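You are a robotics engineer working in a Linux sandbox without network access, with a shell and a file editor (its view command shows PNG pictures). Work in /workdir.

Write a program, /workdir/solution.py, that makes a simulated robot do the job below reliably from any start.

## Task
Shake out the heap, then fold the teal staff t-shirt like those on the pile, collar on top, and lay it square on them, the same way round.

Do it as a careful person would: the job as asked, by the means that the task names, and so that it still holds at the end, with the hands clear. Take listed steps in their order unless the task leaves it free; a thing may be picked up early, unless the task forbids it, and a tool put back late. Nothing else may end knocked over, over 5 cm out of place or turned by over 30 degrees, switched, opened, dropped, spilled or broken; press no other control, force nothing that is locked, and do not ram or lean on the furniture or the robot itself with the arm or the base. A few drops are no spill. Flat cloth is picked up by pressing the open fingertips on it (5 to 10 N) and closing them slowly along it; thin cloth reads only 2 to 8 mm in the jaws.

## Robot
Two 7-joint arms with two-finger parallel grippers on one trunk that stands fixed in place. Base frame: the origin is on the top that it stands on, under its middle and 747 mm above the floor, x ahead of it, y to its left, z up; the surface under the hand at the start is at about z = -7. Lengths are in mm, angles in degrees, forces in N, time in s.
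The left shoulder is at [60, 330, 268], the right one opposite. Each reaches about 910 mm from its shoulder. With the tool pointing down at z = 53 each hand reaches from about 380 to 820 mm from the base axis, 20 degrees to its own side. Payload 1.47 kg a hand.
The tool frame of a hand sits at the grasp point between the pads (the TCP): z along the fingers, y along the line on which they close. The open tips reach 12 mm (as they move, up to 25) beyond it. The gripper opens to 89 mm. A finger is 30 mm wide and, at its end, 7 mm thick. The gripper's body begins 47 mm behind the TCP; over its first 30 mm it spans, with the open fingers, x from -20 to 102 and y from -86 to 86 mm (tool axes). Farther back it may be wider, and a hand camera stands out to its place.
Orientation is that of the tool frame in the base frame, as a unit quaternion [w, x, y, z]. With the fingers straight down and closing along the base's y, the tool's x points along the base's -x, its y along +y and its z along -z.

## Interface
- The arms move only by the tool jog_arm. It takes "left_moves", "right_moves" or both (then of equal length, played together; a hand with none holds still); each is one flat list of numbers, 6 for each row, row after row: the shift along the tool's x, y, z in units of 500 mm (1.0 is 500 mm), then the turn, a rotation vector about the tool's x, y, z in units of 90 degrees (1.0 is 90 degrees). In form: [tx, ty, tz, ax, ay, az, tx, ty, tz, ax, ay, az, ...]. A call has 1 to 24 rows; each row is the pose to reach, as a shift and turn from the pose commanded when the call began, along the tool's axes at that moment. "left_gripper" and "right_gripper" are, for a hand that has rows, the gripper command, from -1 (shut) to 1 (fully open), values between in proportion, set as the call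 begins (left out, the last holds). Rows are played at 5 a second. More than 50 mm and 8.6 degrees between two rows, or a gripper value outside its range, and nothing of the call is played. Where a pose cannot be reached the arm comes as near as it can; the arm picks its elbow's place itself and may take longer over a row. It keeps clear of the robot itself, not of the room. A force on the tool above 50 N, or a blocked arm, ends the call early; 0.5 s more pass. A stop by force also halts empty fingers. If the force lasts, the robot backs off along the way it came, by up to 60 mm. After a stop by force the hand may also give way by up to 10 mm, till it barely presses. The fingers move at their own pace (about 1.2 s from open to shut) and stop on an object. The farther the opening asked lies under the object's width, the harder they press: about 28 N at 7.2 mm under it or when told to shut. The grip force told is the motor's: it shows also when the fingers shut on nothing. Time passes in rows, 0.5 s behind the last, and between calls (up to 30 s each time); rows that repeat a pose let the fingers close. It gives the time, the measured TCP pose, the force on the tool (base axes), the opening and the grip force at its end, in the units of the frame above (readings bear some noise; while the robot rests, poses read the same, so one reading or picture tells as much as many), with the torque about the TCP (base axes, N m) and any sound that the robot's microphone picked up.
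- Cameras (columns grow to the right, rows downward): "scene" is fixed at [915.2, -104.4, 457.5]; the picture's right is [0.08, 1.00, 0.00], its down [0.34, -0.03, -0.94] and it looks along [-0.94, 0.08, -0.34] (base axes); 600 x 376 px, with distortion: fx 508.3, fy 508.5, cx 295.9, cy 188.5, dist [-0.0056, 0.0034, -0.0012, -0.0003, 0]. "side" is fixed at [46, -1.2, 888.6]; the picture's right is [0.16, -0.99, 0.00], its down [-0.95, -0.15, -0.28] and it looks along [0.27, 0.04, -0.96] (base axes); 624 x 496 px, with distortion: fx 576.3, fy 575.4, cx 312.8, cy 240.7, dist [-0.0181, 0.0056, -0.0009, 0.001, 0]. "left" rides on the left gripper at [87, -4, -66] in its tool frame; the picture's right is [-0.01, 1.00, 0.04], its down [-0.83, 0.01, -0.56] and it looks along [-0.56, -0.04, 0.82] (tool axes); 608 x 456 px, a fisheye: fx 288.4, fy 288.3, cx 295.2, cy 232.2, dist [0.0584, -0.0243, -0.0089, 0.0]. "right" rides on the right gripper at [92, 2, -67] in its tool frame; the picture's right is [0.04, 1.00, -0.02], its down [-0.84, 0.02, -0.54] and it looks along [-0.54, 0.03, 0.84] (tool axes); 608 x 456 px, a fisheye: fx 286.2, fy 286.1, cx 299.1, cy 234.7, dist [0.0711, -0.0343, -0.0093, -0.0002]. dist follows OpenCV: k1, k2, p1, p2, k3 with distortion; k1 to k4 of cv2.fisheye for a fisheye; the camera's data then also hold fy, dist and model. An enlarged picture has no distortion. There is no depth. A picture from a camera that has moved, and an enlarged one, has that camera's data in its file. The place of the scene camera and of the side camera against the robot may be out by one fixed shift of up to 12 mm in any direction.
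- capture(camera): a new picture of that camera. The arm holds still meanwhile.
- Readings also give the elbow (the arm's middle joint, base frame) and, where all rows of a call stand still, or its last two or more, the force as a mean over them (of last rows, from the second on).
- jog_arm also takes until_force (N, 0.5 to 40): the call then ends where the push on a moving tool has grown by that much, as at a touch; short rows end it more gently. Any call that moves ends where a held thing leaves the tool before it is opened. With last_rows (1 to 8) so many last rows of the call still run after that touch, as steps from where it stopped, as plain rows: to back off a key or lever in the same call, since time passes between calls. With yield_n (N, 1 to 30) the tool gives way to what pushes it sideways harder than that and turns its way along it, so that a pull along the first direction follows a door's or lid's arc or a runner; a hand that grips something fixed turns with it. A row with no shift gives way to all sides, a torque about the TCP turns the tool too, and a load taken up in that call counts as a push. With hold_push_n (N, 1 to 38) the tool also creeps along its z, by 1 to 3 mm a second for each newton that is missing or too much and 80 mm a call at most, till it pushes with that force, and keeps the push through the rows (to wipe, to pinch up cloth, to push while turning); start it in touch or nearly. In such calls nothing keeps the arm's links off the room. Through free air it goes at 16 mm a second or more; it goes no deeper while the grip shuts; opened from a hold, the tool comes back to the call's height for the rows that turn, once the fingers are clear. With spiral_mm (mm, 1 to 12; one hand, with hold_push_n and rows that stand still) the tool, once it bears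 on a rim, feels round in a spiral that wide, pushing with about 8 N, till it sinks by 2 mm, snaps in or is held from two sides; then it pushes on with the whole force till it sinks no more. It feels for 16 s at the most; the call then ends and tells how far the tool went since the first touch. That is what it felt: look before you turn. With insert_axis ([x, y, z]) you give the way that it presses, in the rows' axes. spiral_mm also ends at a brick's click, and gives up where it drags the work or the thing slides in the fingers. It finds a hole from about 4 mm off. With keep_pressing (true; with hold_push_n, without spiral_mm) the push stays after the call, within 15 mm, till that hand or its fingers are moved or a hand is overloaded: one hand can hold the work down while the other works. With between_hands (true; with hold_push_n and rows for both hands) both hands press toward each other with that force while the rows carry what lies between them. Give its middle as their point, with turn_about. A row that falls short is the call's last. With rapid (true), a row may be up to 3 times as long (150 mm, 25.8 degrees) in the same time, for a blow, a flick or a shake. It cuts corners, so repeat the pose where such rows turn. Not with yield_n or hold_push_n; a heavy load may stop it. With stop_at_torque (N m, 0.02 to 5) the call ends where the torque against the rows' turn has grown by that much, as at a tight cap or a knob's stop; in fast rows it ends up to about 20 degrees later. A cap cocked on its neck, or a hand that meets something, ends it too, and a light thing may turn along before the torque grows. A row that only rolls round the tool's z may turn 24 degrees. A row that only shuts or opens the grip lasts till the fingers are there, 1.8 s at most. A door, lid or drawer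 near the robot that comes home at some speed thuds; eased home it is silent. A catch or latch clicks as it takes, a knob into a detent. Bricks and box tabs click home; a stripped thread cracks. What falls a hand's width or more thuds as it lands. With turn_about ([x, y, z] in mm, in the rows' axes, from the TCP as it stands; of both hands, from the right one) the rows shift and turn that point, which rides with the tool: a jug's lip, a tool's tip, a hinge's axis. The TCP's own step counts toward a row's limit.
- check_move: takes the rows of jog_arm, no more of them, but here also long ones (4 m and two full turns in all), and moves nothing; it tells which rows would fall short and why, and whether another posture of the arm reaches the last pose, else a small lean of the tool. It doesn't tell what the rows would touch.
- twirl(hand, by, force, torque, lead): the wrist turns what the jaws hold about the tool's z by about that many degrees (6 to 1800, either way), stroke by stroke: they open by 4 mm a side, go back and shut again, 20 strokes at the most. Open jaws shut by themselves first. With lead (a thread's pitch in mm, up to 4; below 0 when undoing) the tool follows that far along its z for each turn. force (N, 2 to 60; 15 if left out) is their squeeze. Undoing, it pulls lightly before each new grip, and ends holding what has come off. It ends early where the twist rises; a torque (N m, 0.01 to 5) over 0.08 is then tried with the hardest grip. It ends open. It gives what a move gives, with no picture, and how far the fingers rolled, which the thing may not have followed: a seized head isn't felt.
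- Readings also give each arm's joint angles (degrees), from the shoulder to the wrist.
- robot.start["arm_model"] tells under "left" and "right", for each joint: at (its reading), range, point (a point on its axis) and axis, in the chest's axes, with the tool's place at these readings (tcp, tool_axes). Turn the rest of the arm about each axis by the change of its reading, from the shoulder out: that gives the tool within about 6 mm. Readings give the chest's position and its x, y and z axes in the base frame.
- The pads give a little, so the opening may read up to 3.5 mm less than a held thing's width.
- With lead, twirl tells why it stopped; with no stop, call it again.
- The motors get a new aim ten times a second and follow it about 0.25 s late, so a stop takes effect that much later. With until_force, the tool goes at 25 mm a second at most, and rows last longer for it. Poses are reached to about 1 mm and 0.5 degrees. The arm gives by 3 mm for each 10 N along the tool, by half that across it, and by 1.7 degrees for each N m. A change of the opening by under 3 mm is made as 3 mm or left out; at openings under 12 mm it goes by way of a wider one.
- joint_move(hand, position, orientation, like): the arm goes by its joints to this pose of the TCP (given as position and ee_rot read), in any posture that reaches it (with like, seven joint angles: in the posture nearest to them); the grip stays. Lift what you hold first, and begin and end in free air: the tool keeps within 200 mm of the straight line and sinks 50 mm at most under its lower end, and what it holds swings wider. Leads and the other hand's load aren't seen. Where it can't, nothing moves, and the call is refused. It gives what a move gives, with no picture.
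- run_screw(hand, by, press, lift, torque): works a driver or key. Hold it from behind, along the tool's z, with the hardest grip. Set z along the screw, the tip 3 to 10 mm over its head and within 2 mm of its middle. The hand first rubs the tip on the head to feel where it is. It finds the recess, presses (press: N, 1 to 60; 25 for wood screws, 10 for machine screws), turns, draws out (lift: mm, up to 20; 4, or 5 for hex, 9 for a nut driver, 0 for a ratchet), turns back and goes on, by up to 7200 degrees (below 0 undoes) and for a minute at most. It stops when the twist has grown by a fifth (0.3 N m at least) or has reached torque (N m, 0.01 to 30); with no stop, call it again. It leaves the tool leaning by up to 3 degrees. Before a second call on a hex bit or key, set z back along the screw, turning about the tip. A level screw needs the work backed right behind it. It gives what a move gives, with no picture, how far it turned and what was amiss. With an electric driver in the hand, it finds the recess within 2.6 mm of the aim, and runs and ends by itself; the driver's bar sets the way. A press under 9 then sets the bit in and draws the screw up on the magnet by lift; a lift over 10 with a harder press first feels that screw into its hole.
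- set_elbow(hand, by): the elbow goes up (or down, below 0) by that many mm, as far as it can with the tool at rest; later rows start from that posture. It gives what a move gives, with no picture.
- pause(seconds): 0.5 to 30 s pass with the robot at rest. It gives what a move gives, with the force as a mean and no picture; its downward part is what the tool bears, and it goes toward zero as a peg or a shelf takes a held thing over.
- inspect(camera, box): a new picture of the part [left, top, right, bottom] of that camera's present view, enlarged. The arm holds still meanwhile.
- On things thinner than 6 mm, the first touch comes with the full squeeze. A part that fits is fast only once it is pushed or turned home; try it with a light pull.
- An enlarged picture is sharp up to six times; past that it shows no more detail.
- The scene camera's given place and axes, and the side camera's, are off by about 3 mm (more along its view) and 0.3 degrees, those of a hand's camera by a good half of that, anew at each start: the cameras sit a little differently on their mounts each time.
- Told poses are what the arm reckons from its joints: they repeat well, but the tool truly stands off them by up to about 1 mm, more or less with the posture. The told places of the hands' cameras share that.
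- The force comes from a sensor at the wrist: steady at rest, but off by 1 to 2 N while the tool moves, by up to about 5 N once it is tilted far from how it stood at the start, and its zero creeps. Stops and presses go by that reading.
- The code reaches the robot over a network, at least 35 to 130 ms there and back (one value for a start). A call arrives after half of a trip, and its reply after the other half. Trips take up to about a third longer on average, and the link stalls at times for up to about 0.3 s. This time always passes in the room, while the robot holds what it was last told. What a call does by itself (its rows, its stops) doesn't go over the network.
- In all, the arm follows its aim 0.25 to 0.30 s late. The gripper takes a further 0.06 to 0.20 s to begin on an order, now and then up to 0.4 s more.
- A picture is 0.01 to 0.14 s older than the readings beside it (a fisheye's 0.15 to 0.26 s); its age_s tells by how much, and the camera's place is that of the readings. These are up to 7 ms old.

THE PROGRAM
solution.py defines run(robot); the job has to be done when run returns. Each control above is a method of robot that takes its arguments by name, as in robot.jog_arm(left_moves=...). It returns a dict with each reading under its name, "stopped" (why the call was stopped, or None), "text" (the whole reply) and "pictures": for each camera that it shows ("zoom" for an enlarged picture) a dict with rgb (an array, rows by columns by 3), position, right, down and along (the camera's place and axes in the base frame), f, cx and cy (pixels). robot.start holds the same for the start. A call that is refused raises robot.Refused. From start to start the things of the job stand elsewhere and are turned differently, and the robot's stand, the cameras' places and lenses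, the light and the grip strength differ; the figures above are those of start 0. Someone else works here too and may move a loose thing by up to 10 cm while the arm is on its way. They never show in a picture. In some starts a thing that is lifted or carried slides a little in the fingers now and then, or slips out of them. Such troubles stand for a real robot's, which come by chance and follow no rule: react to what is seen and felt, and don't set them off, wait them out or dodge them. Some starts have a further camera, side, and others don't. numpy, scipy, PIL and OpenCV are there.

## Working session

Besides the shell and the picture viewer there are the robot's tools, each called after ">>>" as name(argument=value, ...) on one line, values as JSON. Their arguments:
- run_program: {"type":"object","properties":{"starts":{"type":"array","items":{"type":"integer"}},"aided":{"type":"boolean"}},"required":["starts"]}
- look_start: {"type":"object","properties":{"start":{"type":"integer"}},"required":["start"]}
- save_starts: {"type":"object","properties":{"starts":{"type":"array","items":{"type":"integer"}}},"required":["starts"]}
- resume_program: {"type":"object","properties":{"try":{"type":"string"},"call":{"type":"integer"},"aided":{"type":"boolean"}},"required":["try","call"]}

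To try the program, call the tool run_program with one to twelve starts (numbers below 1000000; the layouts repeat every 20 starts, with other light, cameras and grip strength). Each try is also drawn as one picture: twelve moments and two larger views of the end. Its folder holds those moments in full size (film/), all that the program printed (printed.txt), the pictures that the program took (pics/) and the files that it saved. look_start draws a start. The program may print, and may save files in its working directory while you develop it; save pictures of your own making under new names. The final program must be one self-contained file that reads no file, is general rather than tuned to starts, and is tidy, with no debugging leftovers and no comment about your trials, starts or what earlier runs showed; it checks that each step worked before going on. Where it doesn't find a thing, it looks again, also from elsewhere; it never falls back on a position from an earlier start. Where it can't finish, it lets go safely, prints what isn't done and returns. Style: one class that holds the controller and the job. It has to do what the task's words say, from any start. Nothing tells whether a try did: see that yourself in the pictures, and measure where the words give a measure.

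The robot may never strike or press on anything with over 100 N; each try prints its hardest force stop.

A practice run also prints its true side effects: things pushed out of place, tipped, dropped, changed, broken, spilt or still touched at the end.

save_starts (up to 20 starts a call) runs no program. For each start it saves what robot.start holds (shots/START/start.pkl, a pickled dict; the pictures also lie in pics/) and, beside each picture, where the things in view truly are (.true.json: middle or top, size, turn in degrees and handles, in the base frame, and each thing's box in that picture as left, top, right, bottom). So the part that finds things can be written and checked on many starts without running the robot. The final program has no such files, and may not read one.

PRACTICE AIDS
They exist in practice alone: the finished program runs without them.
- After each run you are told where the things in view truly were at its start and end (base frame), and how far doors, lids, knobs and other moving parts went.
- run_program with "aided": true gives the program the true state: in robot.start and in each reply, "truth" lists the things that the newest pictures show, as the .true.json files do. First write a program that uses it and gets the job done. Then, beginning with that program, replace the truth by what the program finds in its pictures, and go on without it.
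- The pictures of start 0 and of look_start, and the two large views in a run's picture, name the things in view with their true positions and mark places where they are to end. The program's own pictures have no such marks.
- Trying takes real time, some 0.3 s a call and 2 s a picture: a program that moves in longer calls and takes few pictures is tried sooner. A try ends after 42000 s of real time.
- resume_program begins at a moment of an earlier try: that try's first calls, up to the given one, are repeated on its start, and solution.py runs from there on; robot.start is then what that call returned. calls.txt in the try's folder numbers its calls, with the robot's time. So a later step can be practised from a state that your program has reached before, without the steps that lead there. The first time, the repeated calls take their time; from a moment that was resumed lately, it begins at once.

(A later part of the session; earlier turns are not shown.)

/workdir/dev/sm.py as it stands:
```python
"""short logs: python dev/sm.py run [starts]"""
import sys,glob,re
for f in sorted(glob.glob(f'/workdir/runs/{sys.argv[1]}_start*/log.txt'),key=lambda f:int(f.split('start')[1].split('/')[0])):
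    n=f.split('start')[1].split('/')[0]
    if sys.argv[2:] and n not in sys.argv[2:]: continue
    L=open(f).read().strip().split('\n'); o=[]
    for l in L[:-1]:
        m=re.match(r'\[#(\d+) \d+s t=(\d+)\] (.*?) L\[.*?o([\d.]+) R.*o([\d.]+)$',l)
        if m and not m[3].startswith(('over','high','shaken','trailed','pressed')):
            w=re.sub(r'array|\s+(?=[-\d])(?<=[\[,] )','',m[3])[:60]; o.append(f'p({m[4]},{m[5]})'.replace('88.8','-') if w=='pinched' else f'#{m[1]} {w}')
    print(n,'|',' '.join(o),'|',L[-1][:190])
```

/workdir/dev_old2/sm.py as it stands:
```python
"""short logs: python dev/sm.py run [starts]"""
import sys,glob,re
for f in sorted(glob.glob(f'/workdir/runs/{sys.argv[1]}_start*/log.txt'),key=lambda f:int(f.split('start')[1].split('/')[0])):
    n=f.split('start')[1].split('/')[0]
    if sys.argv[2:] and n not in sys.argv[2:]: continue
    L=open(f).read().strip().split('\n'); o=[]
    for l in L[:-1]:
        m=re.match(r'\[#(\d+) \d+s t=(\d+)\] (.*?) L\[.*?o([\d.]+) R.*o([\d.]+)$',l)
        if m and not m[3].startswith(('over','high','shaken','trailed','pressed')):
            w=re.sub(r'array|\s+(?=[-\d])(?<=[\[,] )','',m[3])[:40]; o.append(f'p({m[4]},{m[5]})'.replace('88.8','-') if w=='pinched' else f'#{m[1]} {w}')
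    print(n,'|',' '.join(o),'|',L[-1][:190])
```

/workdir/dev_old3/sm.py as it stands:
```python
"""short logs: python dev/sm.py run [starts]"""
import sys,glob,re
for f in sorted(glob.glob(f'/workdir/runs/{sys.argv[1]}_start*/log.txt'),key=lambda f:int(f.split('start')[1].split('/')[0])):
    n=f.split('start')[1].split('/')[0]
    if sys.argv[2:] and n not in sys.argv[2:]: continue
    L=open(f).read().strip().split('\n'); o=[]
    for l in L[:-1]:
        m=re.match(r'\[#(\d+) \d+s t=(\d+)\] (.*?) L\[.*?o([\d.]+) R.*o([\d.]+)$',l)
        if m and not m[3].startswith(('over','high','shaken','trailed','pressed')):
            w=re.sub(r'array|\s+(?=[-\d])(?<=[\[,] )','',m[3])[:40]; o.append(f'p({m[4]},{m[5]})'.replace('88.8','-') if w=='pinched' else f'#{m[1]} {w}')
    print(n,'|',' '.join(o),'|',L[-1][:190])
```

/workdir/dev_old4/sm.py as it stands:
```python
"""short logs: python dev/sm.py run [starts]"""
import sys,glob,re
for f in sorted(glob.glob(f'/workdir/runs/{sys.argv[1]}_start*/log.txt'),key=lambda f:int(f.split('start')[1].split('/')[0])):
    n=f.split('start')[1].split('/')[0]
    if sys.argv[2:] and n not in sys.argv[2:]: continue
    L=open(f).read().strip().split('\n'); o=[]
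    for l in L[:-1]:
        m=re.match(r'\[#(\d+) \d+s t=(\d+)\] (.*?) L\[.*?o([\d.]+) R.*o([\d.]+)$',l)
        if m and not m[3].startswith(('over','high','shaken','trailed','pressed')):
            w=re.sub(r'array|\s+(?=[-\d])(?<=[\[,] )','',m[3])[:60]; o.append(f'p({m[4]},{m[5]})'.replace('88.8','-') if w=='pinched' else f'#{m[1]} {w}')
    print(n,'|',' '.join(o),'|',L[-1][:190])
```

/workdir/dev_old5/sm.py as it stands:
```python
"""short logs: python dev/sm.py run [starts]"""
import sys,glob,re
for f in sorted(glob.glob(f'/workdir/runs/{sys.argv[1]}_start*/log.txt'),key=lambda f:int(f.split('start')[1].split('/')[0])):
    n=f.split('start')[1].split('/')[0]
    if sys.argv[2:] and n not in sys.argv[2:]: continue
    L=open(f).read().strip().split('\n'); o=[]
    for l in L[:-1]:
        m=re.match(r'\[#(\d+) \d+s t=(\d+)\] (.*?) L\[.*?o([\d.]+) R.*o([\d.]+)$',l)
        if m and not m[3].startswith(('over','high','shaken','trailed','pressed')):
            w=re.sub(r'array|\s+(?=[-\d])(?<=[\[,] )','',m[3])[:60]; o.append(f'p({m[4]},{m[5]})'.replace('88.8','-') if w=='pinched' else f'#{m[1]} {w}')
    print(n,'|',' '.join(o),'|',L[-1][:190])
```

```bash
cd /workdir && sed -n 276,296p dev/core.py; cat dev/drawn.py dev/off.py dev/mock.py dev/mk.py dev/mk2.py dev/mk3.py dev/starts.py; cat runs/019_start*/log.txt 2>/dev/null | head -40; ls runs | tail -20
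```

```text
            heading = self.bearing(place - self.shoulder(hand))
        return place, self.tilt(hand, place)[0] @ self.aim(heading)

    def between(self, hand, start, goal, shares):
        """Poses along the straight line between two, leaning on the way as the arm needs it."""
        headings, rests = [], []
        for place, turn in (start, goal):
            upright = self.tilt(hand, place)[0].T @ turn
            reach = self.bearing(place - self.shoulder(hand))
            headings.append(reach + self.wrap(self.bearing(upright[:, 0]) - reach))
            rests.append(self.aim(headings[-1]).T @ upright)
        shares = shares[:, None]
        places = start[0] + (goal[0] - start[0]) * shares
        twist = Rotation.from_matrix(rests[0].T @ rests[1]).as_rotvec()
        turns = Rotation.from_euler("z", headings[0] + (headings[1] - headings[0]) * shares, degrees=True)
        return places, (self.tilt(hand, places) @ turns.as_matrix() @ self.aim(0) @ rests[0]
                        @ Rotation.from_rotvec(twist * shares).as_matrix())

    def route(self, goals, step):
        """Poses, row by row, that take the hands through their lists of goals together."""
        now, turn = dict(self.pose), step / 5 if step > 48 else 7.5
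from off import *
import re
def drawn(run,starts=None,word='DRAWN'):
    for d in sorted(glob.glob(f'/workdir/runs/{run}_start*')):
        n=d.split('start')[1]
        if starts and n not in starts: continue
        P={int(os.path.basename(f)[1:4]):f for f in glob.glob(d+'/p*.pkl') if 'zoom' not in f and 'scene' not in f}
        for l in open(d+'/log.txt'):
            m=re.match(r'\[#(\d+) .*?\] (\w+) (\S+)',l)
            if m and m[2]==word:
                k=max(i for i in P if i<=int(m[1])); yield (f'{n} #{k}',)+pk(P[k])
if __name__=='__main__':
    ims=[]
    for name,S,p,K in drawn(sys.argv[1],sys.argv[3:]):
        v=S.plan_view(p,4); m=S.teal(v); im=bright(v); cv2.drawContours(im,cv2.findContours(m,cv2.RETR_LIST,cv2.CHAIN_APPROX_NONE)[0],-1,(255,0,0),1)
        ims.append(crop(S,im,K,name))
    sheet(ims,6,float(sys.argv[2]))
"""offline use of the class: S=get(); S,p,K=pk(path)"""
import sys,os,pickle,runpy,glob,numpy as np,cv2,json
sys.path.insert(0,'/workdir/dev')
os.makedirs('/tmp/mock',exist_ok=True); _d=os.getcwd(); os.chdir('/tmp/mock'); G={}; exec(compile(open('/workdir/solution.py').read(),'/workdir/solution.py','exec'),G); os.chdir(_d)
np.set_printoptions(precision=1,suppress=True,linewidth=200)
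class R: 
    Refused=Exception
    start=pickle.load(open('/workdir/shots/0/start.pkl','rb'))
def get(): return G['ShirtFolder'](R)
def load(path):
    p={k:np.array(v) if isinstance(v,list) else v for k,v in json.load(open(path[:-4]+'.json')).items()}; p['rgb']=cv2.imread(path)[...,::-1].copy(); return p
def pk(path):
    d=pickle.load(open(path,'rb')); S=get(); S.__dict__.update(d['state']); p=d['pic']; p['rgb']=cv2.imdecode(p['rgb'],1); return S,p,d['K']
def cell(P): return tuple(int(round(v)) for v in ((np.array(P)[:2]-G['MAP_ORIGIN'])/G['CELL'])[::-1])
def bright(im,g=.7): return (255*(im/255.)**g).astype(np.uint8)
def crop(S,im,K=None,title='',y0=None,w=880):
    y1=S.side+40 if y0 is None else y0+w; c1=min(800,cell([0,y1])[0]); o=im[50:345,c1-w//2:c1][::-1,::-1].copy()
    if K is not None:
        for k,n in zip(K,'HhSsN'):
            c=cell(k); cv2.circle(o,(c1-1-c[0],344-c[1]),1,(255,0,0),-1); cv2.putText(o,n,(c1-c[0]+2,344-c[1]),0,.35,(255,255,0))
    cv2.putText(o,title,(2,11),0,.4,(255,255,255)); return o
def sheet(ims,cols,k=1):
    ims=list(ims)
    while len(ims)%cols: ims.append(ims[0]*0)
    o=np.vstack([np.hstack(ims[i:i+cols]) for i in range(0,len(ims),cols)])[...,::-1]
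    cv2.imwrite('/workdir/v/a.jpg',cv2.resize(o,None,fx=k,fy=k,interpolation=cv2.INTER_AREA if k<1 else cv2.INTER_CUBIC))
"""kinematic dry run with a flat synthetic picture: python dev/mock.py [starts]"""
import sys,os,pickle,json,glob,runpy,numpy as np,cv2
sys.path.insert(0,'/workdir/dev')
import kin
from scipy.spatial.transform import Rotation as Rot
TAB={0:(2.4,610,384),1:(-4,612,560),2:(3,600,600),3:(-5,608,465),4:(-2,602,570),5:(0,600,595),6:(-3,590,565),7:(-2.4,606,586),8:(4,562,605),9:(1.6,602,392),10:(-3,600,535),11:(-2,600,600),12:(3,595,590),13:(-2,580,625),14:(-4,615,560),15:(2,595,595),16:(0,595,590),17:(-3,595,585),18:(0,590,575),19:(0,610,455)}
class Refused(Exception): pass
class Mock:
    Refused=Refused; mock=True
    def __init__(s,n):
        s.n=n; s.start=pickle.load(open(f'/workdir/shots/{n}/start.pkl','rb')); s.t=0
        s.q={h:np.array(s.start[h+'_joint angles']) for h in('left','right')}; s.o={'left':89,'right':89}
        s.c={h:kin.fk(h,s.q[h])[:2] for h in s.q}; s.c={h:(p,Rot.from_matrix(R).as_matrix()) for h,(p,R) in s.c.items()}
        th=[t for f in glob.glob(f'/workdir/shots/{n}/pics/*.true.json') for t in json.load(open(f))['things']]
        s.sh=[t for t in th if 'staff' in t['name']][0]; s.pile=max([t for t in th if 'folded' in t['name']],key=lambda t:t['top_z']); s.z=s.pile['top_z']-47
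        s.start['truth']=[s.sh]; s.gap=(999,0); s.j3=0; s.k=0
    def rep(s,st=None):
        r=dict(time=s.t,stopped=st,text='',truth=[s.sh])
        for h in s.q:
            p,R=s.c[h]; x,y,z,w=Rot.from_matrix(R).as_quat()
            r.update({h+'_position':list(p),h+'_ee_rot':[w,x,y,z],h+'_joint angles':list(s.q[h]),h+'_wrist_force':[0,0,0],h+'_opening':s.o[h],h+'_finger_force':28*(s.o[h]<4)})
        return r
    def balls(s,h):
        p,R,P,_=kin.fk(h,s.q[h])
        c=np.vstack([np.linspace(P[0]-[0,0,230],P[0],4),np.linspace(P[0],P[2],4),np.linspace(P[3],P[4],5),p+np.array([[0,0,-247],[0,0,-180],[0,0,-110],[95,0,-80],[0,55,-65],[0,-55,-65],[0,0,0]])@R.T])
        return c,np.array([60]*4+[75]*4+[65]*5+[50,45,60,35,30,30,20])
    def check(s):
        (a,ra),(b,rb)=s.balls('left'),s.balls('right')
        D=np.linalg.norm(a[:,None]-b,axis=2)-ra[:,None]-rb; g=D.min(); ij=tuple(map(int,np.unravel_index(D.argmin(),D.shape)))
        for c,r in((a,ra),(b,rb)):
            g=min(g,(np.linalg.norm(c[-8:,None]-c[:6],axis=2)-r[-8:,None]-r[:6]).min(),(np.hypot(c[:,0],c[:,1])-r-20).min())
        s.gap=min(s.gap,(round(g),s.k,ij if g==D.min() else ())); s.j3=max(s.j3,*[abs(q[2]) for q in s.q.values()])
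    def jog_arm(s,**k):
        s.k+=1; st=None; rows={h:np.reshape(k[h+'_moves'],(-1,6)) for h in s.q if h+'_moves' in k}; c0=dict(s.c); m=3 if k.get('rapid') else 1
        n={len(v) for v in rows.values()}; assert len(n)==1 and max(n)<=24
        for h in rows:
            if h+'_gripper' in k: assert abs(k[h+'_gripper'])<=1; s.o[h]=max(3,round((k[h+'_gripper']+1)*44.5))
        for i in range(max(n)):
            for h,v in rows.items():
                p=c0[h][0]+c0[h][1]@v[i,:3]*500; R=c0[h][1]@Rot.from_rotvec(v[i,3:]*np.pi/2).as_matrix()
                assert np.linalg.norm(p-s.c[h][0])<=50*m and Rot.from_matrix(R@s.c[h][1].T).magnitude()<=np.radians(8.6*m),'row too long'
                if 'until_force' in k and p[2]<s.z+24: p[2]=s.z+24; st='asked'
                s.c[h]=(p,R); s.q[h],e=kin.ik(h,p,R,s.q[h],30)
            s.check(); s.t+=.2
            if st: break
        s.t+=.6
        if os.environ.get('Q'): print(s.k,s.gap,*[(s.c[h][0].round().astype(int).tolist(),s.q[h].round().astype(int).tolist()) for h in s.q])
        return s.rep(st)
    def joint_move(s,hand,position,orientation,like):
        s.k+=1; w,x,y,z=orientation; s.c[hand]=(np.array(position),Rot.from_quat([x,y,z,w]).as_matrix()); s.q[hand],e=kin.ik(hand,*s.c[hand],like); assert e<2,('joint_move',position); s.t+=2.5; return s.rep()
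    def pause(s,seconds): s.k+=1; s.t+=seconds+.5; return s.rep()
    def inspect(s,camera,box): r=s.capture(camera); r['pictures']['zoom']=r['pictures'][camera]; return r
    def capture(s,camera):
        s.k+=1; p=dict(s.start['pictures'][camera])
        if camera in s.c:
            t,R=s.c[camera]; p.update(position=t+R@[88,0,-66],right=R@[0,1,0],down=R@[-.83,0,-.558],along=R@[-.558,0,.83],dist=np.zeros(4))
            v,u=np.indices((456,608)); u=(u-p['cx'])/p['f']; v=(v-p['cy'])/p['fy']; a=np.hypot(u,v)+1e-9
            d=(u*np.sin(a)/a)[...,None]*p['right']+(v*np.sin(a)/a)[...,None]*p['down']+np.cos(a)[...,None]*p['along']
            def hit(z): return (p['position']+d*((z-p['position'][2])/np.minimum(d[...,2:],-1e-3)))[...,:2]
            im=np.zeros((456,608,3),np.uint8)+np.uint8([90,80,70]); P=hit(s.z); an,f,l=TAB[s.n]; c,si=np.cos(np.radians(an)),np.sin(np.radians(an))
            im[(P@[c,si]<f)&(P@[-si,c]<l)]=170; im[np.linalg.norm(P-s.sh['centre'][:2],axis=2)<110]=(10,100,90)
            cs=cv2.minAreaRect(np.float32(s.pile['corners'])[:,:2].copy()); an=np.radians((cs[2]+45)%90-45); P=hit(s.z+45)-s.pile['centre'][:2]
            im[(abs(P@[np.cos(an),np.sin(an)])<175)&(abs(P@[-np.sin(an),np.cos(an)])<140)]=(10,100,90); p['rgb']=im
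        r=s.rep(); r['pictures']={camera:p}; return r
if __name__=='__main__':
    os.makedirs('/tmp/mock',exist_ok=True); os.chdir('/tmp/mock')
    for n in map(int,sys.argv[1:] or range(20)):
        m=Mock(n); runpy.run_path('/workdir/solution.py')['run'](m); print(n,'t',round(m.t),'gap',m.gap,'j3',round(m.j3),open('log.txt').read().count('infeasible'),'|',open('log.txt').read().strip().split('\n')[-1].split(' L[')[0][:330])
import os
NECK = float(os.environ.get('NECK', 30))
class Job(Dev):
    fake = None; nl = 0
    def take_tip(s, hand, merit, near=None, height=8., above=130.):
        if near is None: return super().take_tip(hand, merit, near, height, above)
        p, h = (np.array([480., 200]), 0) if s.nl else (np.array(near) + [0, OUTWARD[hand] * 60], 90 * OUTWARD[hand])
        s.pinch({hand: (p, s.heading_for(hand, p, h))})
    def hanging_length(s, h): return 750.
    def shake_out(s, most):
        super().shake_out(min(most, [682, 530, 620, 445, 445][s.nl] + 8)); s.nl += 1
        return [682, 530, 620, 445, 445][s.nl - 1]
    def find_hem(s, mask):
        return np.array([[s.front - 70, s.lane(620) + o * 232] for o in (1, -1)]) if s.nl == 3 else None
    def find_shirt(s, picture, height=5., near=None):
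        if s.fake is not None:
            m = np.zeros(MAP_SHAPE, np.uint8); cv2.fillConvexPoly(m, ((s.corners(s.fake) - MAP_ORIGIN) / CELL)[:, ::-1].astype(np.int32), 1); return m
        return super().find_shirt(picture, height, near)
    def draw_in(s, spare, *a):
        s.fake = dict(middle=np.array([s.front - 90, s.between_hands()[1]]), angle=0, length=200, width=200); r = super().draw_in(spare, 1)
        s.fake = dict(middle=np.array([400, s.between_hands()[1]]), angle=0, length=200, width=200); return r
    def find_neck(s, m): return np.array([s.front - NECK, s.between_hands()[1]])
    def front_is_up(s, p, n): s.enlarge('right', p, np.r_[n, 4], 145); return s.nl == 4 and not os.environ.get('NOSWAP')
    def swap_hands(s):
        line = np.clip(s.inner + 70, -90, 70)
        s.fake = dict(middle=np.array([(s.front - 55 + 205) / 2, line + 140]), angle=0, length=s.front - 55 - 205 + 40, width=290); super().swap_hands()
    def take_crease(s, neck):
        s.fake = dict(middle=neck - [170, 0], angle=0, length=340, width=464); return super().take_crease(neck)
    def take_side(s, crease, width):
        s.fake = dict(middle=crease - 170 * s.direction(SLANT), angle=SLANT, length=340, width=464); return super().take_side(crease, width)
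    def front_collar(s, camera, picture, neck, angle): s.enlarge(camera, picture, neck, 150); return neck[:2]
    def check_fold(s): s.say('DONE')
    def job(s): s.attempt()
import os
class Job(Dev):
    def job(s):
        s.survey(); out=[]
        for span in (682,600,530,480,440,265):
          for fac in (1,-1) if span in (440,480) else (1,):
            y=s.lane(span); s.jaws=dict.fromkeys(HANDS,0); s.facing=dict(OUTWARD); s.facing['left']*=fac
            try:
                for h,p in s.pair([450,y],300,max(span,300)).items(): s.swing_to(h,p)
                s.grip(s.jaws); s.carry(s.pair([450,y],300,span)); s.shake_out(span+20); s.lay_out(span,620)
                p=s.capture('right'); v=(s.plan_view(p,4).sum(2)>0); ys=np.arange(-400,401,20)
                seen=ys[s.at(v,np.c_[np.full(len(ys),s.front-45),y+ys])>.5]; out.append(f'{span}:{seen.min() if len(seen) else None}..{seen.max() if len(seen) else None}({s.to_bench(p["position"])[0]-s.pose["right"][0][0]:.0f})')
                for k in range(4): s.carry({h: s.shifted(h,[0,0,63]) for h in HANDS})
                s.carry(s.pair([NEAREST, s.between_hands()[1]], 110, max(s.span() - 20, 260)))
            except Trouble as e: out.append(f'{span}:{e}')
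        log(*out)
import os
class Job(Dev):
    def holds(s, h): return s.jaws[h] == 0
    def track_pile(s): pass
    def margins(s, hand, angles, other):
        m = super().margins(hand, angles, other); s.last = (hand, angles.round(), int(m.argmin()), round(m.min()))
        return m
    def feasible(s, g, step=80.):
        try: s.rehearse(s.route(g, step), give=True)
        except Trouble as e:
            s.bad += 1
            if os.environ.get('V'): print(e, s.last)
            return False
        return True
    def play(s, paths, *a, **k):
        if 'left' in paths and s.jaws['left'] == 0:
            q = s.joints('left')
            for p in paths['left']:
                n = s.follow('left', q, p)[0]; s.j6 = min(s.j6, n[5]); s.dq = max(s.dq, abs(n - q).max()); q = n
                if os.environ.get('V'): print(p[0].round(), (p[1][:, 2] * 100).round(), (p[1][:, 0] * 100).round(), q.round())
        return super().play(paths, *a, **k)
    def job(s):
        s.survey(); out = []; P = dict(s.pile, width=266, length=336)
        for length, cloth, dx, dy, da in ((346, 352, 0, 0, 0), (325, 365, -12, -10, 5), (330, 345, 12, -10, -5), (318, 360, -12, 10, -5)):
            s.pile = dict(P, middle=P['middle'] + [dx, dy], angle=P['angle'] + da); s.inner = s.corners(s.pile, 20)[:, 1].max()
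            grips = {'left': 72 - length / 2, 'right': length / 2 - 35}; s.bad = 0; s.j6 = 99; s.dq = 0
            for h in HANDS: s.swing_to(h, s.lookout(h))
            y = min(s.inner + 272, 160)
            s.pinch({'left': (np.array([325, y + 75]), -18), 'right': (np.array([545, y]), -18)})
            try: s.drape(grips, cloth); out.append((s.bad, round(s.j6), round(s.dq)))
            except (Trouble, s.robot.Refused) as e: out.append((str(e)[4:], s.last[2]))
            if os.environ.get('V'): break
        log(s.pile['middle'], round(P['angle']), *out)
STARTS = [[452.7, 95.9, 273.3], [389.0, 391.3, 284.5], [335.8, 386.3, 366.5], [329.0, 421.1, 378.0], [359.5, 370.6, 344.4], [385.7, 451.2, 332.6], [340.4, 382.7, 374.0], [393.2, 367.8, 298.8], [353.7, 371.0, 359.6], [387.7, 56.4, 326.3], [325.4, 329.4, 369.8], [408.9, 502.9, 378.3], [358.2, 381.0, 330.2], [391.1, 519.7, 371.8], [370.7, 387.9, 349.6], [286.3, 437.0, 282.7], [399.1, 501.3, 304.2], [423.7, 386.4, 321.5], [384.9, 512.3, 289.9], [367.2, 137.8, 363.9]]
[#8 16s t=17] PILEMOVED [-1. -1.] -0.1 L[450,256,490] F[-0.6,-0.2,-0.3] o88.7 R[450,-243,490] F[0.1,-0.3,0.0] o88.7
604.0 584.0 -72 [ 0.  0. -5.] {'middle': [387.0, -244.0], 'angle': 6.1, 'length': 336.6, 'width': 266.8, 'fill': 0.9, 'height': 45.0}
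[#9 18s t=20] at 40 56 20.1 L[545,381,40] F[-0.3,-0.1,0.4] o56.0 R[450,-243,490] F[0.2,-0.3,0.1] o88.7
[#10 20s t=22] press 2 6 {'left': 0} 22.1 z34.6 L[544,380,35] F[-0.8,0.1,0.0] o0.0 R[450,-243,490] F[0.2,-0.2,0.0] o88.7
chest axes: [[1.0, 0.0, 0.0], [0.0, 1.0, 0.0], [0.0, 0.0, 1.0]]
[#11 21s t=23] at 28 56 23.3 L[544,380,29] F[-0.6,0.2,0.4] o55.7 R[450,-243,490] F[0.0,-0.2,0.0] o88.7
[#12 23s t=25] press 2 6 {'left': 0} 25.1 z25.0 L[544,380,25] F[-0.1,0.4,-0.1] o0.0 R[450,-243,490] F[0.1,-0.1,0.0] o88.7
chest axes: [[1.0, 0.0, 0.0], [0.0, 1.0, 0.0], [0.0, 0.0, 1.0]]
[#13 24s t=27] at 28 56 26.7 L[544,380,27] F[-0.1,0.1,0.1] o56.0 R[450,-243,490] F[0.0,-0.1,-0.2] o88.7
[#14 25s t=28] press 1 7 None 27.5 z25.4 L[544,380,25] F[0.0,-0.1,0.4] o56.0 R[450,-243,490] F[0.0,-0.1,0.0] o88.7
chest axes: [[1.0, 0.0, 0.0], [0.0, 1.0, 0.0], [0.0, 0.0, 1.0]]
[#15 26s t=30] press 2 7 {'left': 0} 29.7 z23.1 L[544,380,23] F[-3.9,-0.4,6.4] o0.0 R[450,-243,490] F[0.1,-0.1,-0.1] o88.7
chest axes: [[1.0, 0.0, 0.0001], [0.0, 1.0, 0.0001], [-0.0001, -0.0001, 1.0]]
[#16 27s t=31] at 28 56 31.1 L[544,380,23] F[0.3,0.3,0.3] o56.0 R[450,-243,490] F[0.0,-0.1,-0.1] o88.7
[#17 28s t=32] press 2 7 None 32.0 z20.4 L[544,380,20] F[-4.8,-0.0,8.7] o56.8 R[450,-243,490] F[0.0,-0.1,-0.1] o88.7
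chest axes: [[1.0, 0.0, 0.0002], [0.0, 1.0, 0.0001], [-0.0002, -0.0001, 1.0]]
[#18 30s t=34] press 2 7 {'left': 0} 34.2 z23.2 L[545,381,23] F[0.2,-0.2,6.5] o0.0 R[450,-243,490] F[0.0,-0.2,-0.1] o88.7
chest axes: [[1.0, 0.0, 0.0001], [0.0, 1.0, 0.0001], [-0.0001, -0.0001, 1.0]]
[#19 31s t=36] at 28 56 35.6 L[543,379,25] F[-0.0,0.1,-0.2] o56.0 R[450,-243,490] F[0.0,-0.2,-0.1] o88.7
[#20 32s t=37] press 4 7 None 37.0 z20.6 L[543,380,21] F[-4.9,-0.0,8.1] o56.8 R[450,-243,490] F[0.0,-0.2,0.0] o88.7
chest axes: [[1.0, 0.0, 0.0002], [0.0, 1.0, 0.0001], [-0.0002, -0.0001, 1.0]]
  STOP stopped in row 1 (left hand): the held thing left the tool; the commanded pose is now the measured one
[('run', 1249), ('job', 1260), ('press', 1256), ('play', 232)]
[#21 34s t=39] Trouble('stopped in row 1 (left hand): the held thing left the tool; the commanded pose is now the measured one') L[544,377,23] F[0.4,-0.1,-0.1] o0.0 R[450,-243,490] F[0.1,-0.3,0.0] o88.7
016_start92
016_start94
016_start97
016_start98
016_start99
017_start80
017_start89
018_start100
018_start101
018_start103
018_start105
018_start107
018_start108
018_start109
018_start110
018_start113
018_start114
018_start116
018_start119
019_start101
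```

```bash
cd /workdir && cat dev/e11.py; python dev/sm.py 018 | sed 's/PILEMOVED[^p]*//; s/#[0-9]* DRAWN 55 /D/g; s/#[0-9]* DRAWN/D/g; s/LAID False//g; s/#[0-9]* stretched/\n S/g; s/#[0-9]* hang/hang/g; s/TimeoutE.*//; s/DONE L.*/DONE/' | cut -c1-420
```

```text
class Job(Dev):
    def job(s):
        s.survey()
        spot = np.array([s.front - 60, 380.])
        def go(z, w): s.move({'left': [(np.r_[spot, 80], s.aim(0)), (np.r_[spot, z], s.aim(0))]}, grip={'left': w}); s.say(f'at {z} {w} {s.reading["time"]}')
        def press(n, f, g=None): s.play({'left': [s.pose['left']] * n}, g, hold_push_n=f); s.say(f'press {n} {f} {g} {s.reading["time"]} z{s.measured("left")[0][2]:.1f}'); log(s.reading['text'].split('\n')[-1][:300])
        go(40, 56); press(2, 6, {'left': 0})
        go(28, 56); press(2, 6, {'left': 0})
        for n in (1, 2, 4, 8):
            go(28, 56); press(n, 7); press(2, 7, {'left': 0})
        go(28, 56); press(4, 7); press(1, 7, {'left': 0})
100 | #8 p(7.6,-) hang 567 p(5.2,2.8) hang 759 p(4.4,2.8) 
 S 682 Dz265 [-64. -107.] #39  p(4.0,4.0) 
 S 650 Dz299 [-64. -141.] #60  p(2.4,3.2) 
 S 453 D 2 z406 [-10.  12.] #75 COLLAR [595.  44.] true [596.  25.] False #76 CLOTH 612 p(4.0,6.8) #82 HALVED [340. 432.] p(6.8,7.6) #92 TURNED (138,357) #100 DRAPED x | [#104 5362s t=223] DONE
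101 | #8 p(6.8,88.7) hang 685 p(4.0,8.7) hang 705 p(6.5,8.0) 
 S 657 Dz337 [-62. -53.] #43  p(4.8,3.6) 
 S 631 Dz418 [-54. -160.] #69 LAID True p(4.0,1.1) 
 S 462 #77 TROUBLE stopped in row 6 (right hand): the held thing left t hang 756 p(3.6,4.4) 
 S 682 Dz361 [-66. 137.] #109  p(4.0,4.0) 
 S 682 Dz427 [-58. 189.] #132 LAID True p(4.0,4.8) 
 S 453 D 2 z394 [-6. -52.] #142 COLLAR [595. 268.] true [591. 269.] False #143 CLOTH 600 p(4.0,7.2) #149 HALVED [331. 481.] p(7.6,8.0) #158 TURNED (138,368) #167 DRAPED x | [#171 7488s t=330] DONE
103 | #8 p(13.3,88.7) hang 440 p(10.9,8.8) hang 656 p(5.4,8.5) 
 S 614 Dz265 [-232.  -73.] #39  p(4.1,4.1) 
 S 570 Dz435 [-56.  55.] #62  p(4.8,4.1) 
 S 682 Dz438 [-76. -146.] #86 LAID True p(4.4,0.0) #90 TROUBLE a corner of the hem wasn't caught hang 757 p(3.1,4.8) 
 S 682 Dz308 [-58.  75.] #120  p(3.7,4.1) 
 S 649 Dz417 [-58. -224.] #147 LAID True p(2.7,4.4) 
 S 433 D 2 z426 [-12. -55.] #163 COLLAR [596. 178.] true [598. 172.] False #164 CLOTH 633 p(6.5,6.5) #170 HALVED [323. 472.] p(4.4,6.1) #179 TURNED (124,351) #188 DRAPED x #191 TROUBLE the shirt sticks out beyond the pile | [#191 8182s t=365] 
105 | #8 p(3.6,-) #12 TROUBLE stopped in row 8 (left hand): the held thing left th p(7.6,-) hang 499 p(6.8,4.0) hang 750 p(6.4,4.0) 
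 S 682 Dz325 [-60. 158.] #54  p(5.2,3.6) 
 S 682 Dz421 [-62. 167.] #80 LAID True p(4.0,0.0) #84 TROUBLE a corner of the hem wasn't caught hang 750 p(3.6,5.6) 
 S 682 Dz265 [-148.  123.] #107  p(1.6,5.2) 
 S 682 Dz518 [94. 109.] #134  p(0.8,6.8) 
 S 682 Dz518 [  18. -252.] #160  p(4.0,4.8) 
 S 679 Dz304 [-58. -206.] #179  p(3.2,5.2) | [#182 7542s t=340] 
107 | #8 p(7.3,88.9) hang 736 p(6.6,11.2) hang 647 p(4.5,10.1) 
 S 634 Dz266 [-152.  -83.] #37  p(3.8,3.8) 
 S 544 Dz512 [-62.  70.] #60  p(4.5,3.1) 
 S 682 Dz379 [-66. -119.] #83  p(4.5,3.8) 
 S 682 Dz437 [-70. -181.] #109 LAID True p(3.8,4.9) 
 S 451 D 2 z395 [-20. -46.] #119 COLLAR None true [573. 283.] True 
 S 453 D 2 z395 [-14. -24.] #125 COLLAR [584. 303.] true [581. 292.] True #126 SWAP x p(4.5,3.8) 
 S 451 D 2 z428 [-16.  70.] #144 COLLAR None true [572. 274.] False 
 S 452 D 2 z427 [-10.  73.] #154 COLLAR None true [577. 277.] False Dz474 [-88.  64.] #163  p(3.5,2.8) | [#166 7791s t=338] 
108 | #8 p(7.0,88.9) hang 752 p(6.6,4.7) #21 TROUBLE stopped in row 12 (right hand): the held thing left  p(7.4,88.9) hang 658 p(6.2,7.4) hang 699 p(4.7,6.2) 
 S 682 Dz377 [-56. -107.] #62  p(4.3,3.9) 
 S 682 Dz442 [-66. -157.] #88 LAID True p(0.0,0.0) #92 TROUBLE a corner of the hem wasn't caught p(3.9,88.9) hang 756 p(3.9,6.2) hang 701 p(10.1,5.5) 
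 S 653 Dz265 [-160.  -25.] #126  p(9.0,0.0) p(9.0,0.0) p(9.0,0.0) #141 TROUBLE the right hand got no hold of the shirt hang 680 p(8.2,6.2) | [#153 7551s t=334] 
109 | #8 p(6.0,-) hang 762 p(4.8,5.5) hang 772 p(4.8,5.3) 
 S 682 Dz302 [-62. -105.] #44  p(4.4,4.4) 
 S 675 Dz433 [-66. -174.] #71 LAID True p(3.9,2.8) 
 S 458 D 2 z412 [-10.  -1.] #83 COLLAR [584. 112.] true [585. 108.] False #84 CLOTH 610 p(4.4,4.4) #90 HALVED [323. 463.] p(6.9,6.9) #100 TURNED (132,374) #108 DRAPED x | [#112 4491s t=226] DONE
110 | #8 p(8.4,88.7) hang 499 p(5.5,4.8) hang 795 p(4.0,4.4) 
 S 682 Dz390 [-68. 124.] #50  p(4.4,3.6) 
 S 682 Dz438 [-102.  118.] #74 LAID True p(2.5,4.0) 
 S 463 D 2 z428 [-4. 42.] #88 COLLAR [598. 230.] true [598. 237.] True #89 SWAP x p(3.2,5.1) 
 S 450 D 2 z423 [-8. 38.] #106 COLLAR [589. 217.] true [588. 212.] False #107 CLOTH 625 p(4.0,6.1) #113 HALVED [311. 447.] p(6.8,7.2) #121 TURNED (123,341) #129 DRAPED x | [#133 5426s t=261] DONE
113 | #8 p(5.9,88.7) hang 719 p(2.5,4.3) hang 690 p(8.7,4.0) 
 S 609 Dz265 [-220.  144.] #36  p(4.7,3.7) 
 S 569 Dz374 [-68. -59.] #57  p(3.7,3.1) 
 S 682 Dz444 [-100.  -44.] #81 LAID True p(0.0,2.8) #85 TROUBLE a corner of the hem wasn't caught hang 782 p(4.7,1.9) 
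 S 682 Dz340 [-70. -72.] #114  p(4.7,4.0) 
 S 664 Dz444 [-88. -125.] #138 LAID True p(5.9,2.8) 
 S 447 D 2 z447 [-10.  69.] #152 COLLAR [563. 299.] true [561. 304.] True #153 SWAP x p(5.3,4.3) 
 S 431 D 2 z415 [-22.  -3.] #166 COLLAR None true [547. 370.] False | [#166 7481s t=347] 
114 | #8 p(7.2,-) hang 526 p(6.0,6.4) hang 720 p(4.4,5.6) 
 S 682 Dz385 [-66.  87.] #51  p(4.0,4.0) 
 S 546 Dz496 [-58. -63.] #77  p(4.8,3.6) 
 S 682 Dz432 [-98. 145.] #101 LAID True p(1.2,3.6) #106 TROUBLE stopped in row 3 (left hand): the held thing left th hang 767 p(6.4,2.4) 
 S 682 Dz265 [-94. -119.] #128  p(5.2,0.0) p(5.2,6.4) 
 S 612 Dz313 [-62. -171.] #153  p(4.0,2.4) 
 S 439 D 2 z449 [-12. -53.] #176 COLLAR [596. 278.] true [600. 277.] True #177 SWAP x p(5.2,4.8) | [#184 7813s t=358] 
116 | #8 p(4.9,88.7) hang 727 p(4.1,5.2) hang 725 p(4.9,4.9) 
 S 682 Dz265 [-108. -161.] #38  p(4.3,0.0) p(4.3,4.1) 
 S 628 Dz315 [-64. -140.] #60  p(4.3,3.2) 
 S 457 D 2 z414 [-10. -20.] #75 COLLAR None true [567. 277.] True Dz460 [-66.  -9.] #84  p(4.1,6.7) 
 S 682 Dz265 [-124. -963.] #99  p(4.3,4.9) 
 S 635 Dz265 [-76. 171.] #114  p(3.5,4.1) 
 S 670 Dz265 [-84. -977.] #128  p(3.5,2.3) 
 S 449 D 2 z392 [-8. 22.] #141 COLLAR None true [593. 327.] True Dz443 [-66.  15.] #153  p(5.2,2.3) 
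 S 682 Dz265 [-68. -131.] #168  p(4.1,4.1) | [#171 7536s t=365] 
119 | #8 p(7.0,89.0) hang 733 p(6.1,7.7) hang None hang 651 p(4.8,6.4) 
 S 595 Dz267 [-216.   80.] #40  p(4.5,3.8) 
 S 441 D 2 z345 [-94. 177.] #49 COLLAR None true [228. 347.] False Dz345 [-92. 175.] #55  p(4.8,3.5) 
 S 682 Dz340 [-56. 129.] #79  p(4.8,3.2) 
 S 675 Dz379 [-56. -34.] #101 LAID True p(6.1,0.0) #105 TROUBLE a corner of the hem wasn't caught hang 755 p(1.9,6.4) 
 S 682 Dz265 [-128.  111.] #129  p(3.8,3.8) 
 S 596 Dz275 [-56. -195.] #147  p(3.2,4.5) 
 S 674 Dz322 [-62.  10.] #167  p(3.8,3.8) | [#170 7731s t=345] 
```

```bash
cd /workdir && for d in dev_old3 dev_old4 dev_old5; do echo == $d; cat $d/job*.py $d/core.py 2>/dev/null | awk '/def (take_hem|pinch|shut|approach)\(/{p=1;print;next} /    def /{p=0} p' | head -60; done; grep -h -A0 pinched runs/018_start100/log.txt runs/018_start109/log.txt
```

```text
== dev_old3
    def approach(self, spots, above=130.0):
        """Goals that bring the open fingertips down on the cloth at (place, heading)."""
        return {hand: [self.easy(hand, np.r_[place, TIP + above], heading),
                       (np.r_[place, TIP + 45], self.aim(heading)), (np.r_[place, TIP + 4], self.aim(heading))]
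                for hand, (place, heading) in spots.items()}

    def pinch(self, spots, width=56.0, above=130.0, force=6):
        """Press the open fingertips on the cloth and shut them; tell whether all hold cloth."""
        self.move(self.approach(spots, above), step=80, grip=dict.fromkeys(spots, width))
        self.play({hand: [self.pose[hand]] * 2 for hand in spots}, dict.fromkeys(spots, 0), hold_push_n=force)
        self.say('pinched')
        return all(self.holds(hand) for hand in spots)

    def take_hem(self, corners):
        angle = self.bearing(corners[0] - corners[1]) - 90
        spots = {}
        for (hand, out), corner in zip(OUTWARD.items(), corners):
            place = corner - np.array([20, 22 * out]) @ self.axes(angle)
            spots[hand] = place, self.heading_for(hand, place, angle + 90 * out)
        if not self.pinch(spots):
            raise Trouble("a corner of the hem wasn't caught")

== dev_old4
    def approach(self, spots, above=130.0):
        """Goals that bring the open fingertips down on the cloth at (place, heading)."""
        return {hand: [self.easy(hand, np.r_[place, TIP + above], heading),
                       (np.r_[place, TIP + 45], self.aim(heading)), (np.r_[place, TIP + 4], self.aim(heading))]
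                for hand, (place, heading) in spots.items()}

    def pinch(self, spots, width=56.0, above=130.0):
        """Pinch the cloth on the bench at (place, heading); tell whether all these hands hold it."""
        self.move(self.approach(spots, above), step=80, grip=dict.fromkeys(spots, width))
        return self.shut(spots)

    def shut(self, hands):
        """Press the open fingertips on the cloth and shut them; tell whether all hold cloth."""
        self.play({hand: [self.pose[hand]] * 2 for hand in hands}, dict.fromkeys(hands, 0), hold_push_n=6)
        self.facing.update({hand: OUTWARD[hand] for hand in hands})
        return all(map(self.holds, hands))

    def take_hem(self, corners):
        angle = self.bearing(corners[0] - corners[1]) - 90
        spots = {}
        for (hand, out), corner in zip(OUTWARD.items(), corners):
            place = np.minimum(corner - np.array([20, 22 * out]) @ self.axes(angle), [self.front - 24, np.inf])
            reach = self.bearing(place - self.shoulder(hand)[:2])
            spots[hand] = place, np.clip(angle + 90 * out, reach - 155, reach + 155)
        if not self.pinch(spots):
            raise Trouble("a corner of the hem wasn't caught")

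== dev_old5
    def approach(self, spots, above=130.0):
        """Goals that bring the open fingertips down on the cloth at (place, heading)."""
        return {hand: [self.easy(hand, np.r_[place, TIP + above], heading),
                       (np.r_[place, TIP + 45], self.aim(heading)), (np.r_[place, TIP + 4], self.aim(heading))]
                for hand, (place, heading) in spots.items()}

    def pinch(self, spots, width=56.0, above=130.0):
        """Pinch the cloth on the bench at (place, heading); tell whether all these hands hold it."""
        self.move(self.approach(spots, above), step=80, grip=dict.fromkeys(spots, width))
        return self.shut(spots)

    def shut(self, hands):
        """Press the open fingertips on the cloth and shut them; tell whether all hold cloth."""
        self.play({hand: [self.pose[hand]] * 2 for hand in hands}, dict.fromkeys(hands, 0), hold_push_n=6)
        self.facing.update({hand: OUTWARD[hand] for hand in hands})
        return all(map(self.holds, hands))

    def take_hem(self, corners):
        angle = self.bearing(corners[0] - corners[1]) - 90
        spots = {}
        for (hand, out), corner in zip(OUTWARD.items(), corners):
            place = np.minimum(corner - np.array([20, 22 * out]) @ self.axes(angle), [self.front - 24, np.inf])
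            reach = self.bearing(place - self.shoulder(hand)[:2])
            spots[hand] = place, np.clip(angle + 90 * out, reach - 155, reach + 155)
        if not self.pinch(spots):
            raise Trouble("a corner of the hem wasn't caught")

[#11 99s t=22] pinched L[352,17,34] F[-0.7,0.9,5.7] o7.6 R[450,-394,490] F[-0.1,-0.3,-0.1] o88.8
--
[#19 712s t=45] pinched L[440,231,337] F[0.2,-0.0,-0.6] o5.2 R[394,9,26] F[-0.6,-0.8,6.1] o2.8
--
[#27 1136s t=66] pinched L[384,103,26] F[0.5,0.4,6.2] o4.4 R[417,-247,532] F[-0.3,-0.1,-0.5] o2.8
--
[#42 2247s t=99] pinched L[244,280,110] F[0.5,-0.4,-0.2] o4.0 R[545,-98,26] F[0.1,-1.0,5.9] o4.0
--
[#63 3220s t=135] pinched L[533,-143,26] F[0.0,0.2,5.9] o2.4 R[246,-270,110] F[-0.0,-0.5,-0.2] o3.2
--
[#82 3996s t=171] pinched L[275,246,30] F[-0.3,0.0,7.9] o4.0 R[277,-120,31] F[0.8,-0.8,5.9] o6.8
--
[#92 4592s t=199] pinched L[311,146,28] F[0.9,-0.2,5.6] o6.8 R[544,80,29] F[-0.2,-0.7,5.3] o7.6
--
[#11 88s t=23] pinched L[322,5,26] F[-1.0,0.5,6.8] o6.0 R[450,-451,489] F[0.1,-0.2,0.2] o88.8
--
[#18 385s t=41] pinched L[440,143,533] F[-0.0,-0.4,-1.0] o4.8 R[422,-107,26] F[-0.8,-0.7,6.7] o5.5
--
[#26 787s t=62] pinched L[454,-79,26] F[-0.8,0.4,6.2] o4.8 R[420,-337,544] F[0.1,0.1,-0.9] o5.3
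--
[#47 1730s t=99] pinched L[245,275,110] F[0.7,0.3,-0.3] o4.4 R[523,-123,26] F[-0.2,-0.5,5.5] o4.4
--
[#75 2622s t=145] pinched L[449,238,26] F[0.9,0.6,5.4] o3.9 R[507,-170,26] F[-1.0,-0.4,6.0] o2.8
--
[#90 3131s t=176] pinched L[302,318,30] F[1.9,0.0,6.8] o4.4 R[263,-80,27] F[0.7,-1.1,7.4] o4.4
--
[#100 3695s t=202] pinched L[339,90,28] F[0.1,-0.3,7.0] o6.9 R[559,23,34] F[0.1,0.4,5.5] o6.9
```

```bash
cd /workdir && for r in 012 015 016; do echo == $r; for d in runs/${r}_start*; do grep -A8 'LAID True' $d/log.txt | grep pinched | sed "s/^/${d##*start} /"; done; done | cut -c1-170
```

```text
== 012
== 015
64 [#40 2546s t=100] pinched L[382,354,26] F[-1.2,1.2,6.9] o3.6 R[396,-24,28] F[-2.1,0.1,5.8] o6.9
64 [#57 3543s t=143] pinched L[200,19,26] F[-0.9,1.0,6.1] o6.9 R[559,79,26] F[-0.8,0.8,6.9] o4.3
68 [#50 2858s t=124] pinched L[527,395,28] F[0.7,0.3,5.1] o4.5 R[526,-17,28] F[-0.9,-0.3,6.0] o7.7
68 [#65 3923s t=162] pinched L[201,15,31] F[-0.6,1.9,7.2] o6.7 R[521,60,27] F[-0.2,-0.7,6.1] o5.6
69 [#90 6346s t=223] pinched L[445,262,26] F[-1.1,-0.3,6.7] o3.1 R[391,-147,25] F[-0.5,-0.7,6.1] o3.9
69 [#108 7092s t=264] pinched L[575,-39,26] F[-0.3,-0.5,6.4] o3.9 R[253,-150,111] F[0.1,-0.3,-0.6] o3.5
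70 [#108 8025s t=266] pinched L[424,370,26] F[-1.3,-0.5,6.3] o2.7 R[410,-33,26] F[-0.7,-0.3,5.9] o3.2
70 [#125 8481s t=303] pinched L[249,456,111] F[-0.1,-0.4,-0.4] o2.7 R[587,104,27] F[-0.5,-0.2,5.9] o4.3
71 [#79 5277s t=192] pinched L[553,363,26] F[-0.7,0.2,5.7] o4.8 R[555,-23,29] F[-1.6,0.2,6.0] o6.7
71 [#93 6202s t=223] pinched L[273,415,28] F[-0.1,0.5,5.8] o7.3 R[272,19,29] F[1.0,-0.7,6.4] o5.9
75 [#50 3019s t=128] pinched L[367,406,26] F[-1.7,-0.6,7.0] o3.2 R[415,-8,26] F[-1.3,-0.0,6.8] o3.6
== 016
80 [#74 3063s t=153] pinched L[420,256,26] F[-1.0,-0.8,4.6] o3.0 R[538,-139,24] F[0.0,0.6,6.1] o1.9
80 [#155 5731s t=309] pinched L[475,251,26] F[-1.1,0.1,5.6] o4.2 R[550,-158,25] F[-1.1,0.3,6.9] o2.3
82 [#87 4214s t=184] pinched L[482,407,26] F[-1.6,-0.2,6.1] o4.0 R[493,-23,26] F[-1.2,-0.2,6.7] o2.8
82 [#142 6053s t=290] pinched L[492,464,26] F[-0.9,1.0,5.8] o4.0 R[532,46,26] F[-1.1,0.5,6.7] o4.0
86 [#99 5050s t=212] pinched L[467,437,26] F[-1.1,0.7,6.3] o2.3 R[514,11,26] F[-1.3,0.1,5.3] o3.4
88 [#64 2879s t=134] pinched L[430,438,26] F[-1.5,-1.0,6.8] o4.1 R[489,18,28] F[-1.0,-0.2,6.0] o2.3
88 [#116 5574s t=241] pinched L[499,352,25] F[-1.3,0.6,6.1] o2.3 R[457,-25,27] F[-0.6,-0.4,5.8] o4.3
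89 [#61 2672s t=126] pinched L[524,237,26] F[-0.0,-0.4,5.1] o3.2 R[457,-143,26] F[-1.6,0.0,5.8] o4.3
92 [#74 3658s t=160] pinched L[479,444,26] F[-1.9,0.0,6.5] o3.6 R[515,32,26] F[-0.5,-0.4,6.1] o3.6
92 [#128 5593s t=262] pinched L[486,440,26] F[0.2,-0.6,7.0] o3.2 R[517,25,29] F[-0.7,-0.5,6.4] o2.4
92 [#140 6111s t=290] pinched L[464,186,28] F[-0.2,-1.4,6.0] o4.8 R[421,-132,567] F[0.1,0.7,-1.0] o2.0
94 [#117 6708s t=268] pinched L[583,378,26] F[-1.1,0.1,5.7] o4.0 R[583,-26,26] F[-0.1,-0.2,5.8] o3.6
97 [#83 4149s t=180] pinched L[485,393,26] F[-1.5,-0.7,4.9] o4.1 R[515,-34,26] F[-1.7,0.1,5.8] o3.2
97 [#138 6086s t=287] pinched L[480,378,26] F[-1.7,-0.7,5.8] o5.1 R[492,-30,26] F[-0.7,-0.7,6.4] o2.7
98 [#64 2788s t=140] pinched L[479,390,26] F[-2.0,-0.4,6.0] o3.2 R[462,-30,27] F[-0.2,0.5,4.9] o3.6
99 [#60 3082s t=140] pinched L[450,336,26] F[-0.7,-0.2,3.9] o2.0 R[535,-68,26] F[-0.7,-0.4,4.8] o3.1
99 [#115 4942s t=244] pinched L[487,296,26] F[0.7,-0.1,6.0] o4.1 R[516,-102,26] F[-0.4,-0.5,5.4] o2.4
```

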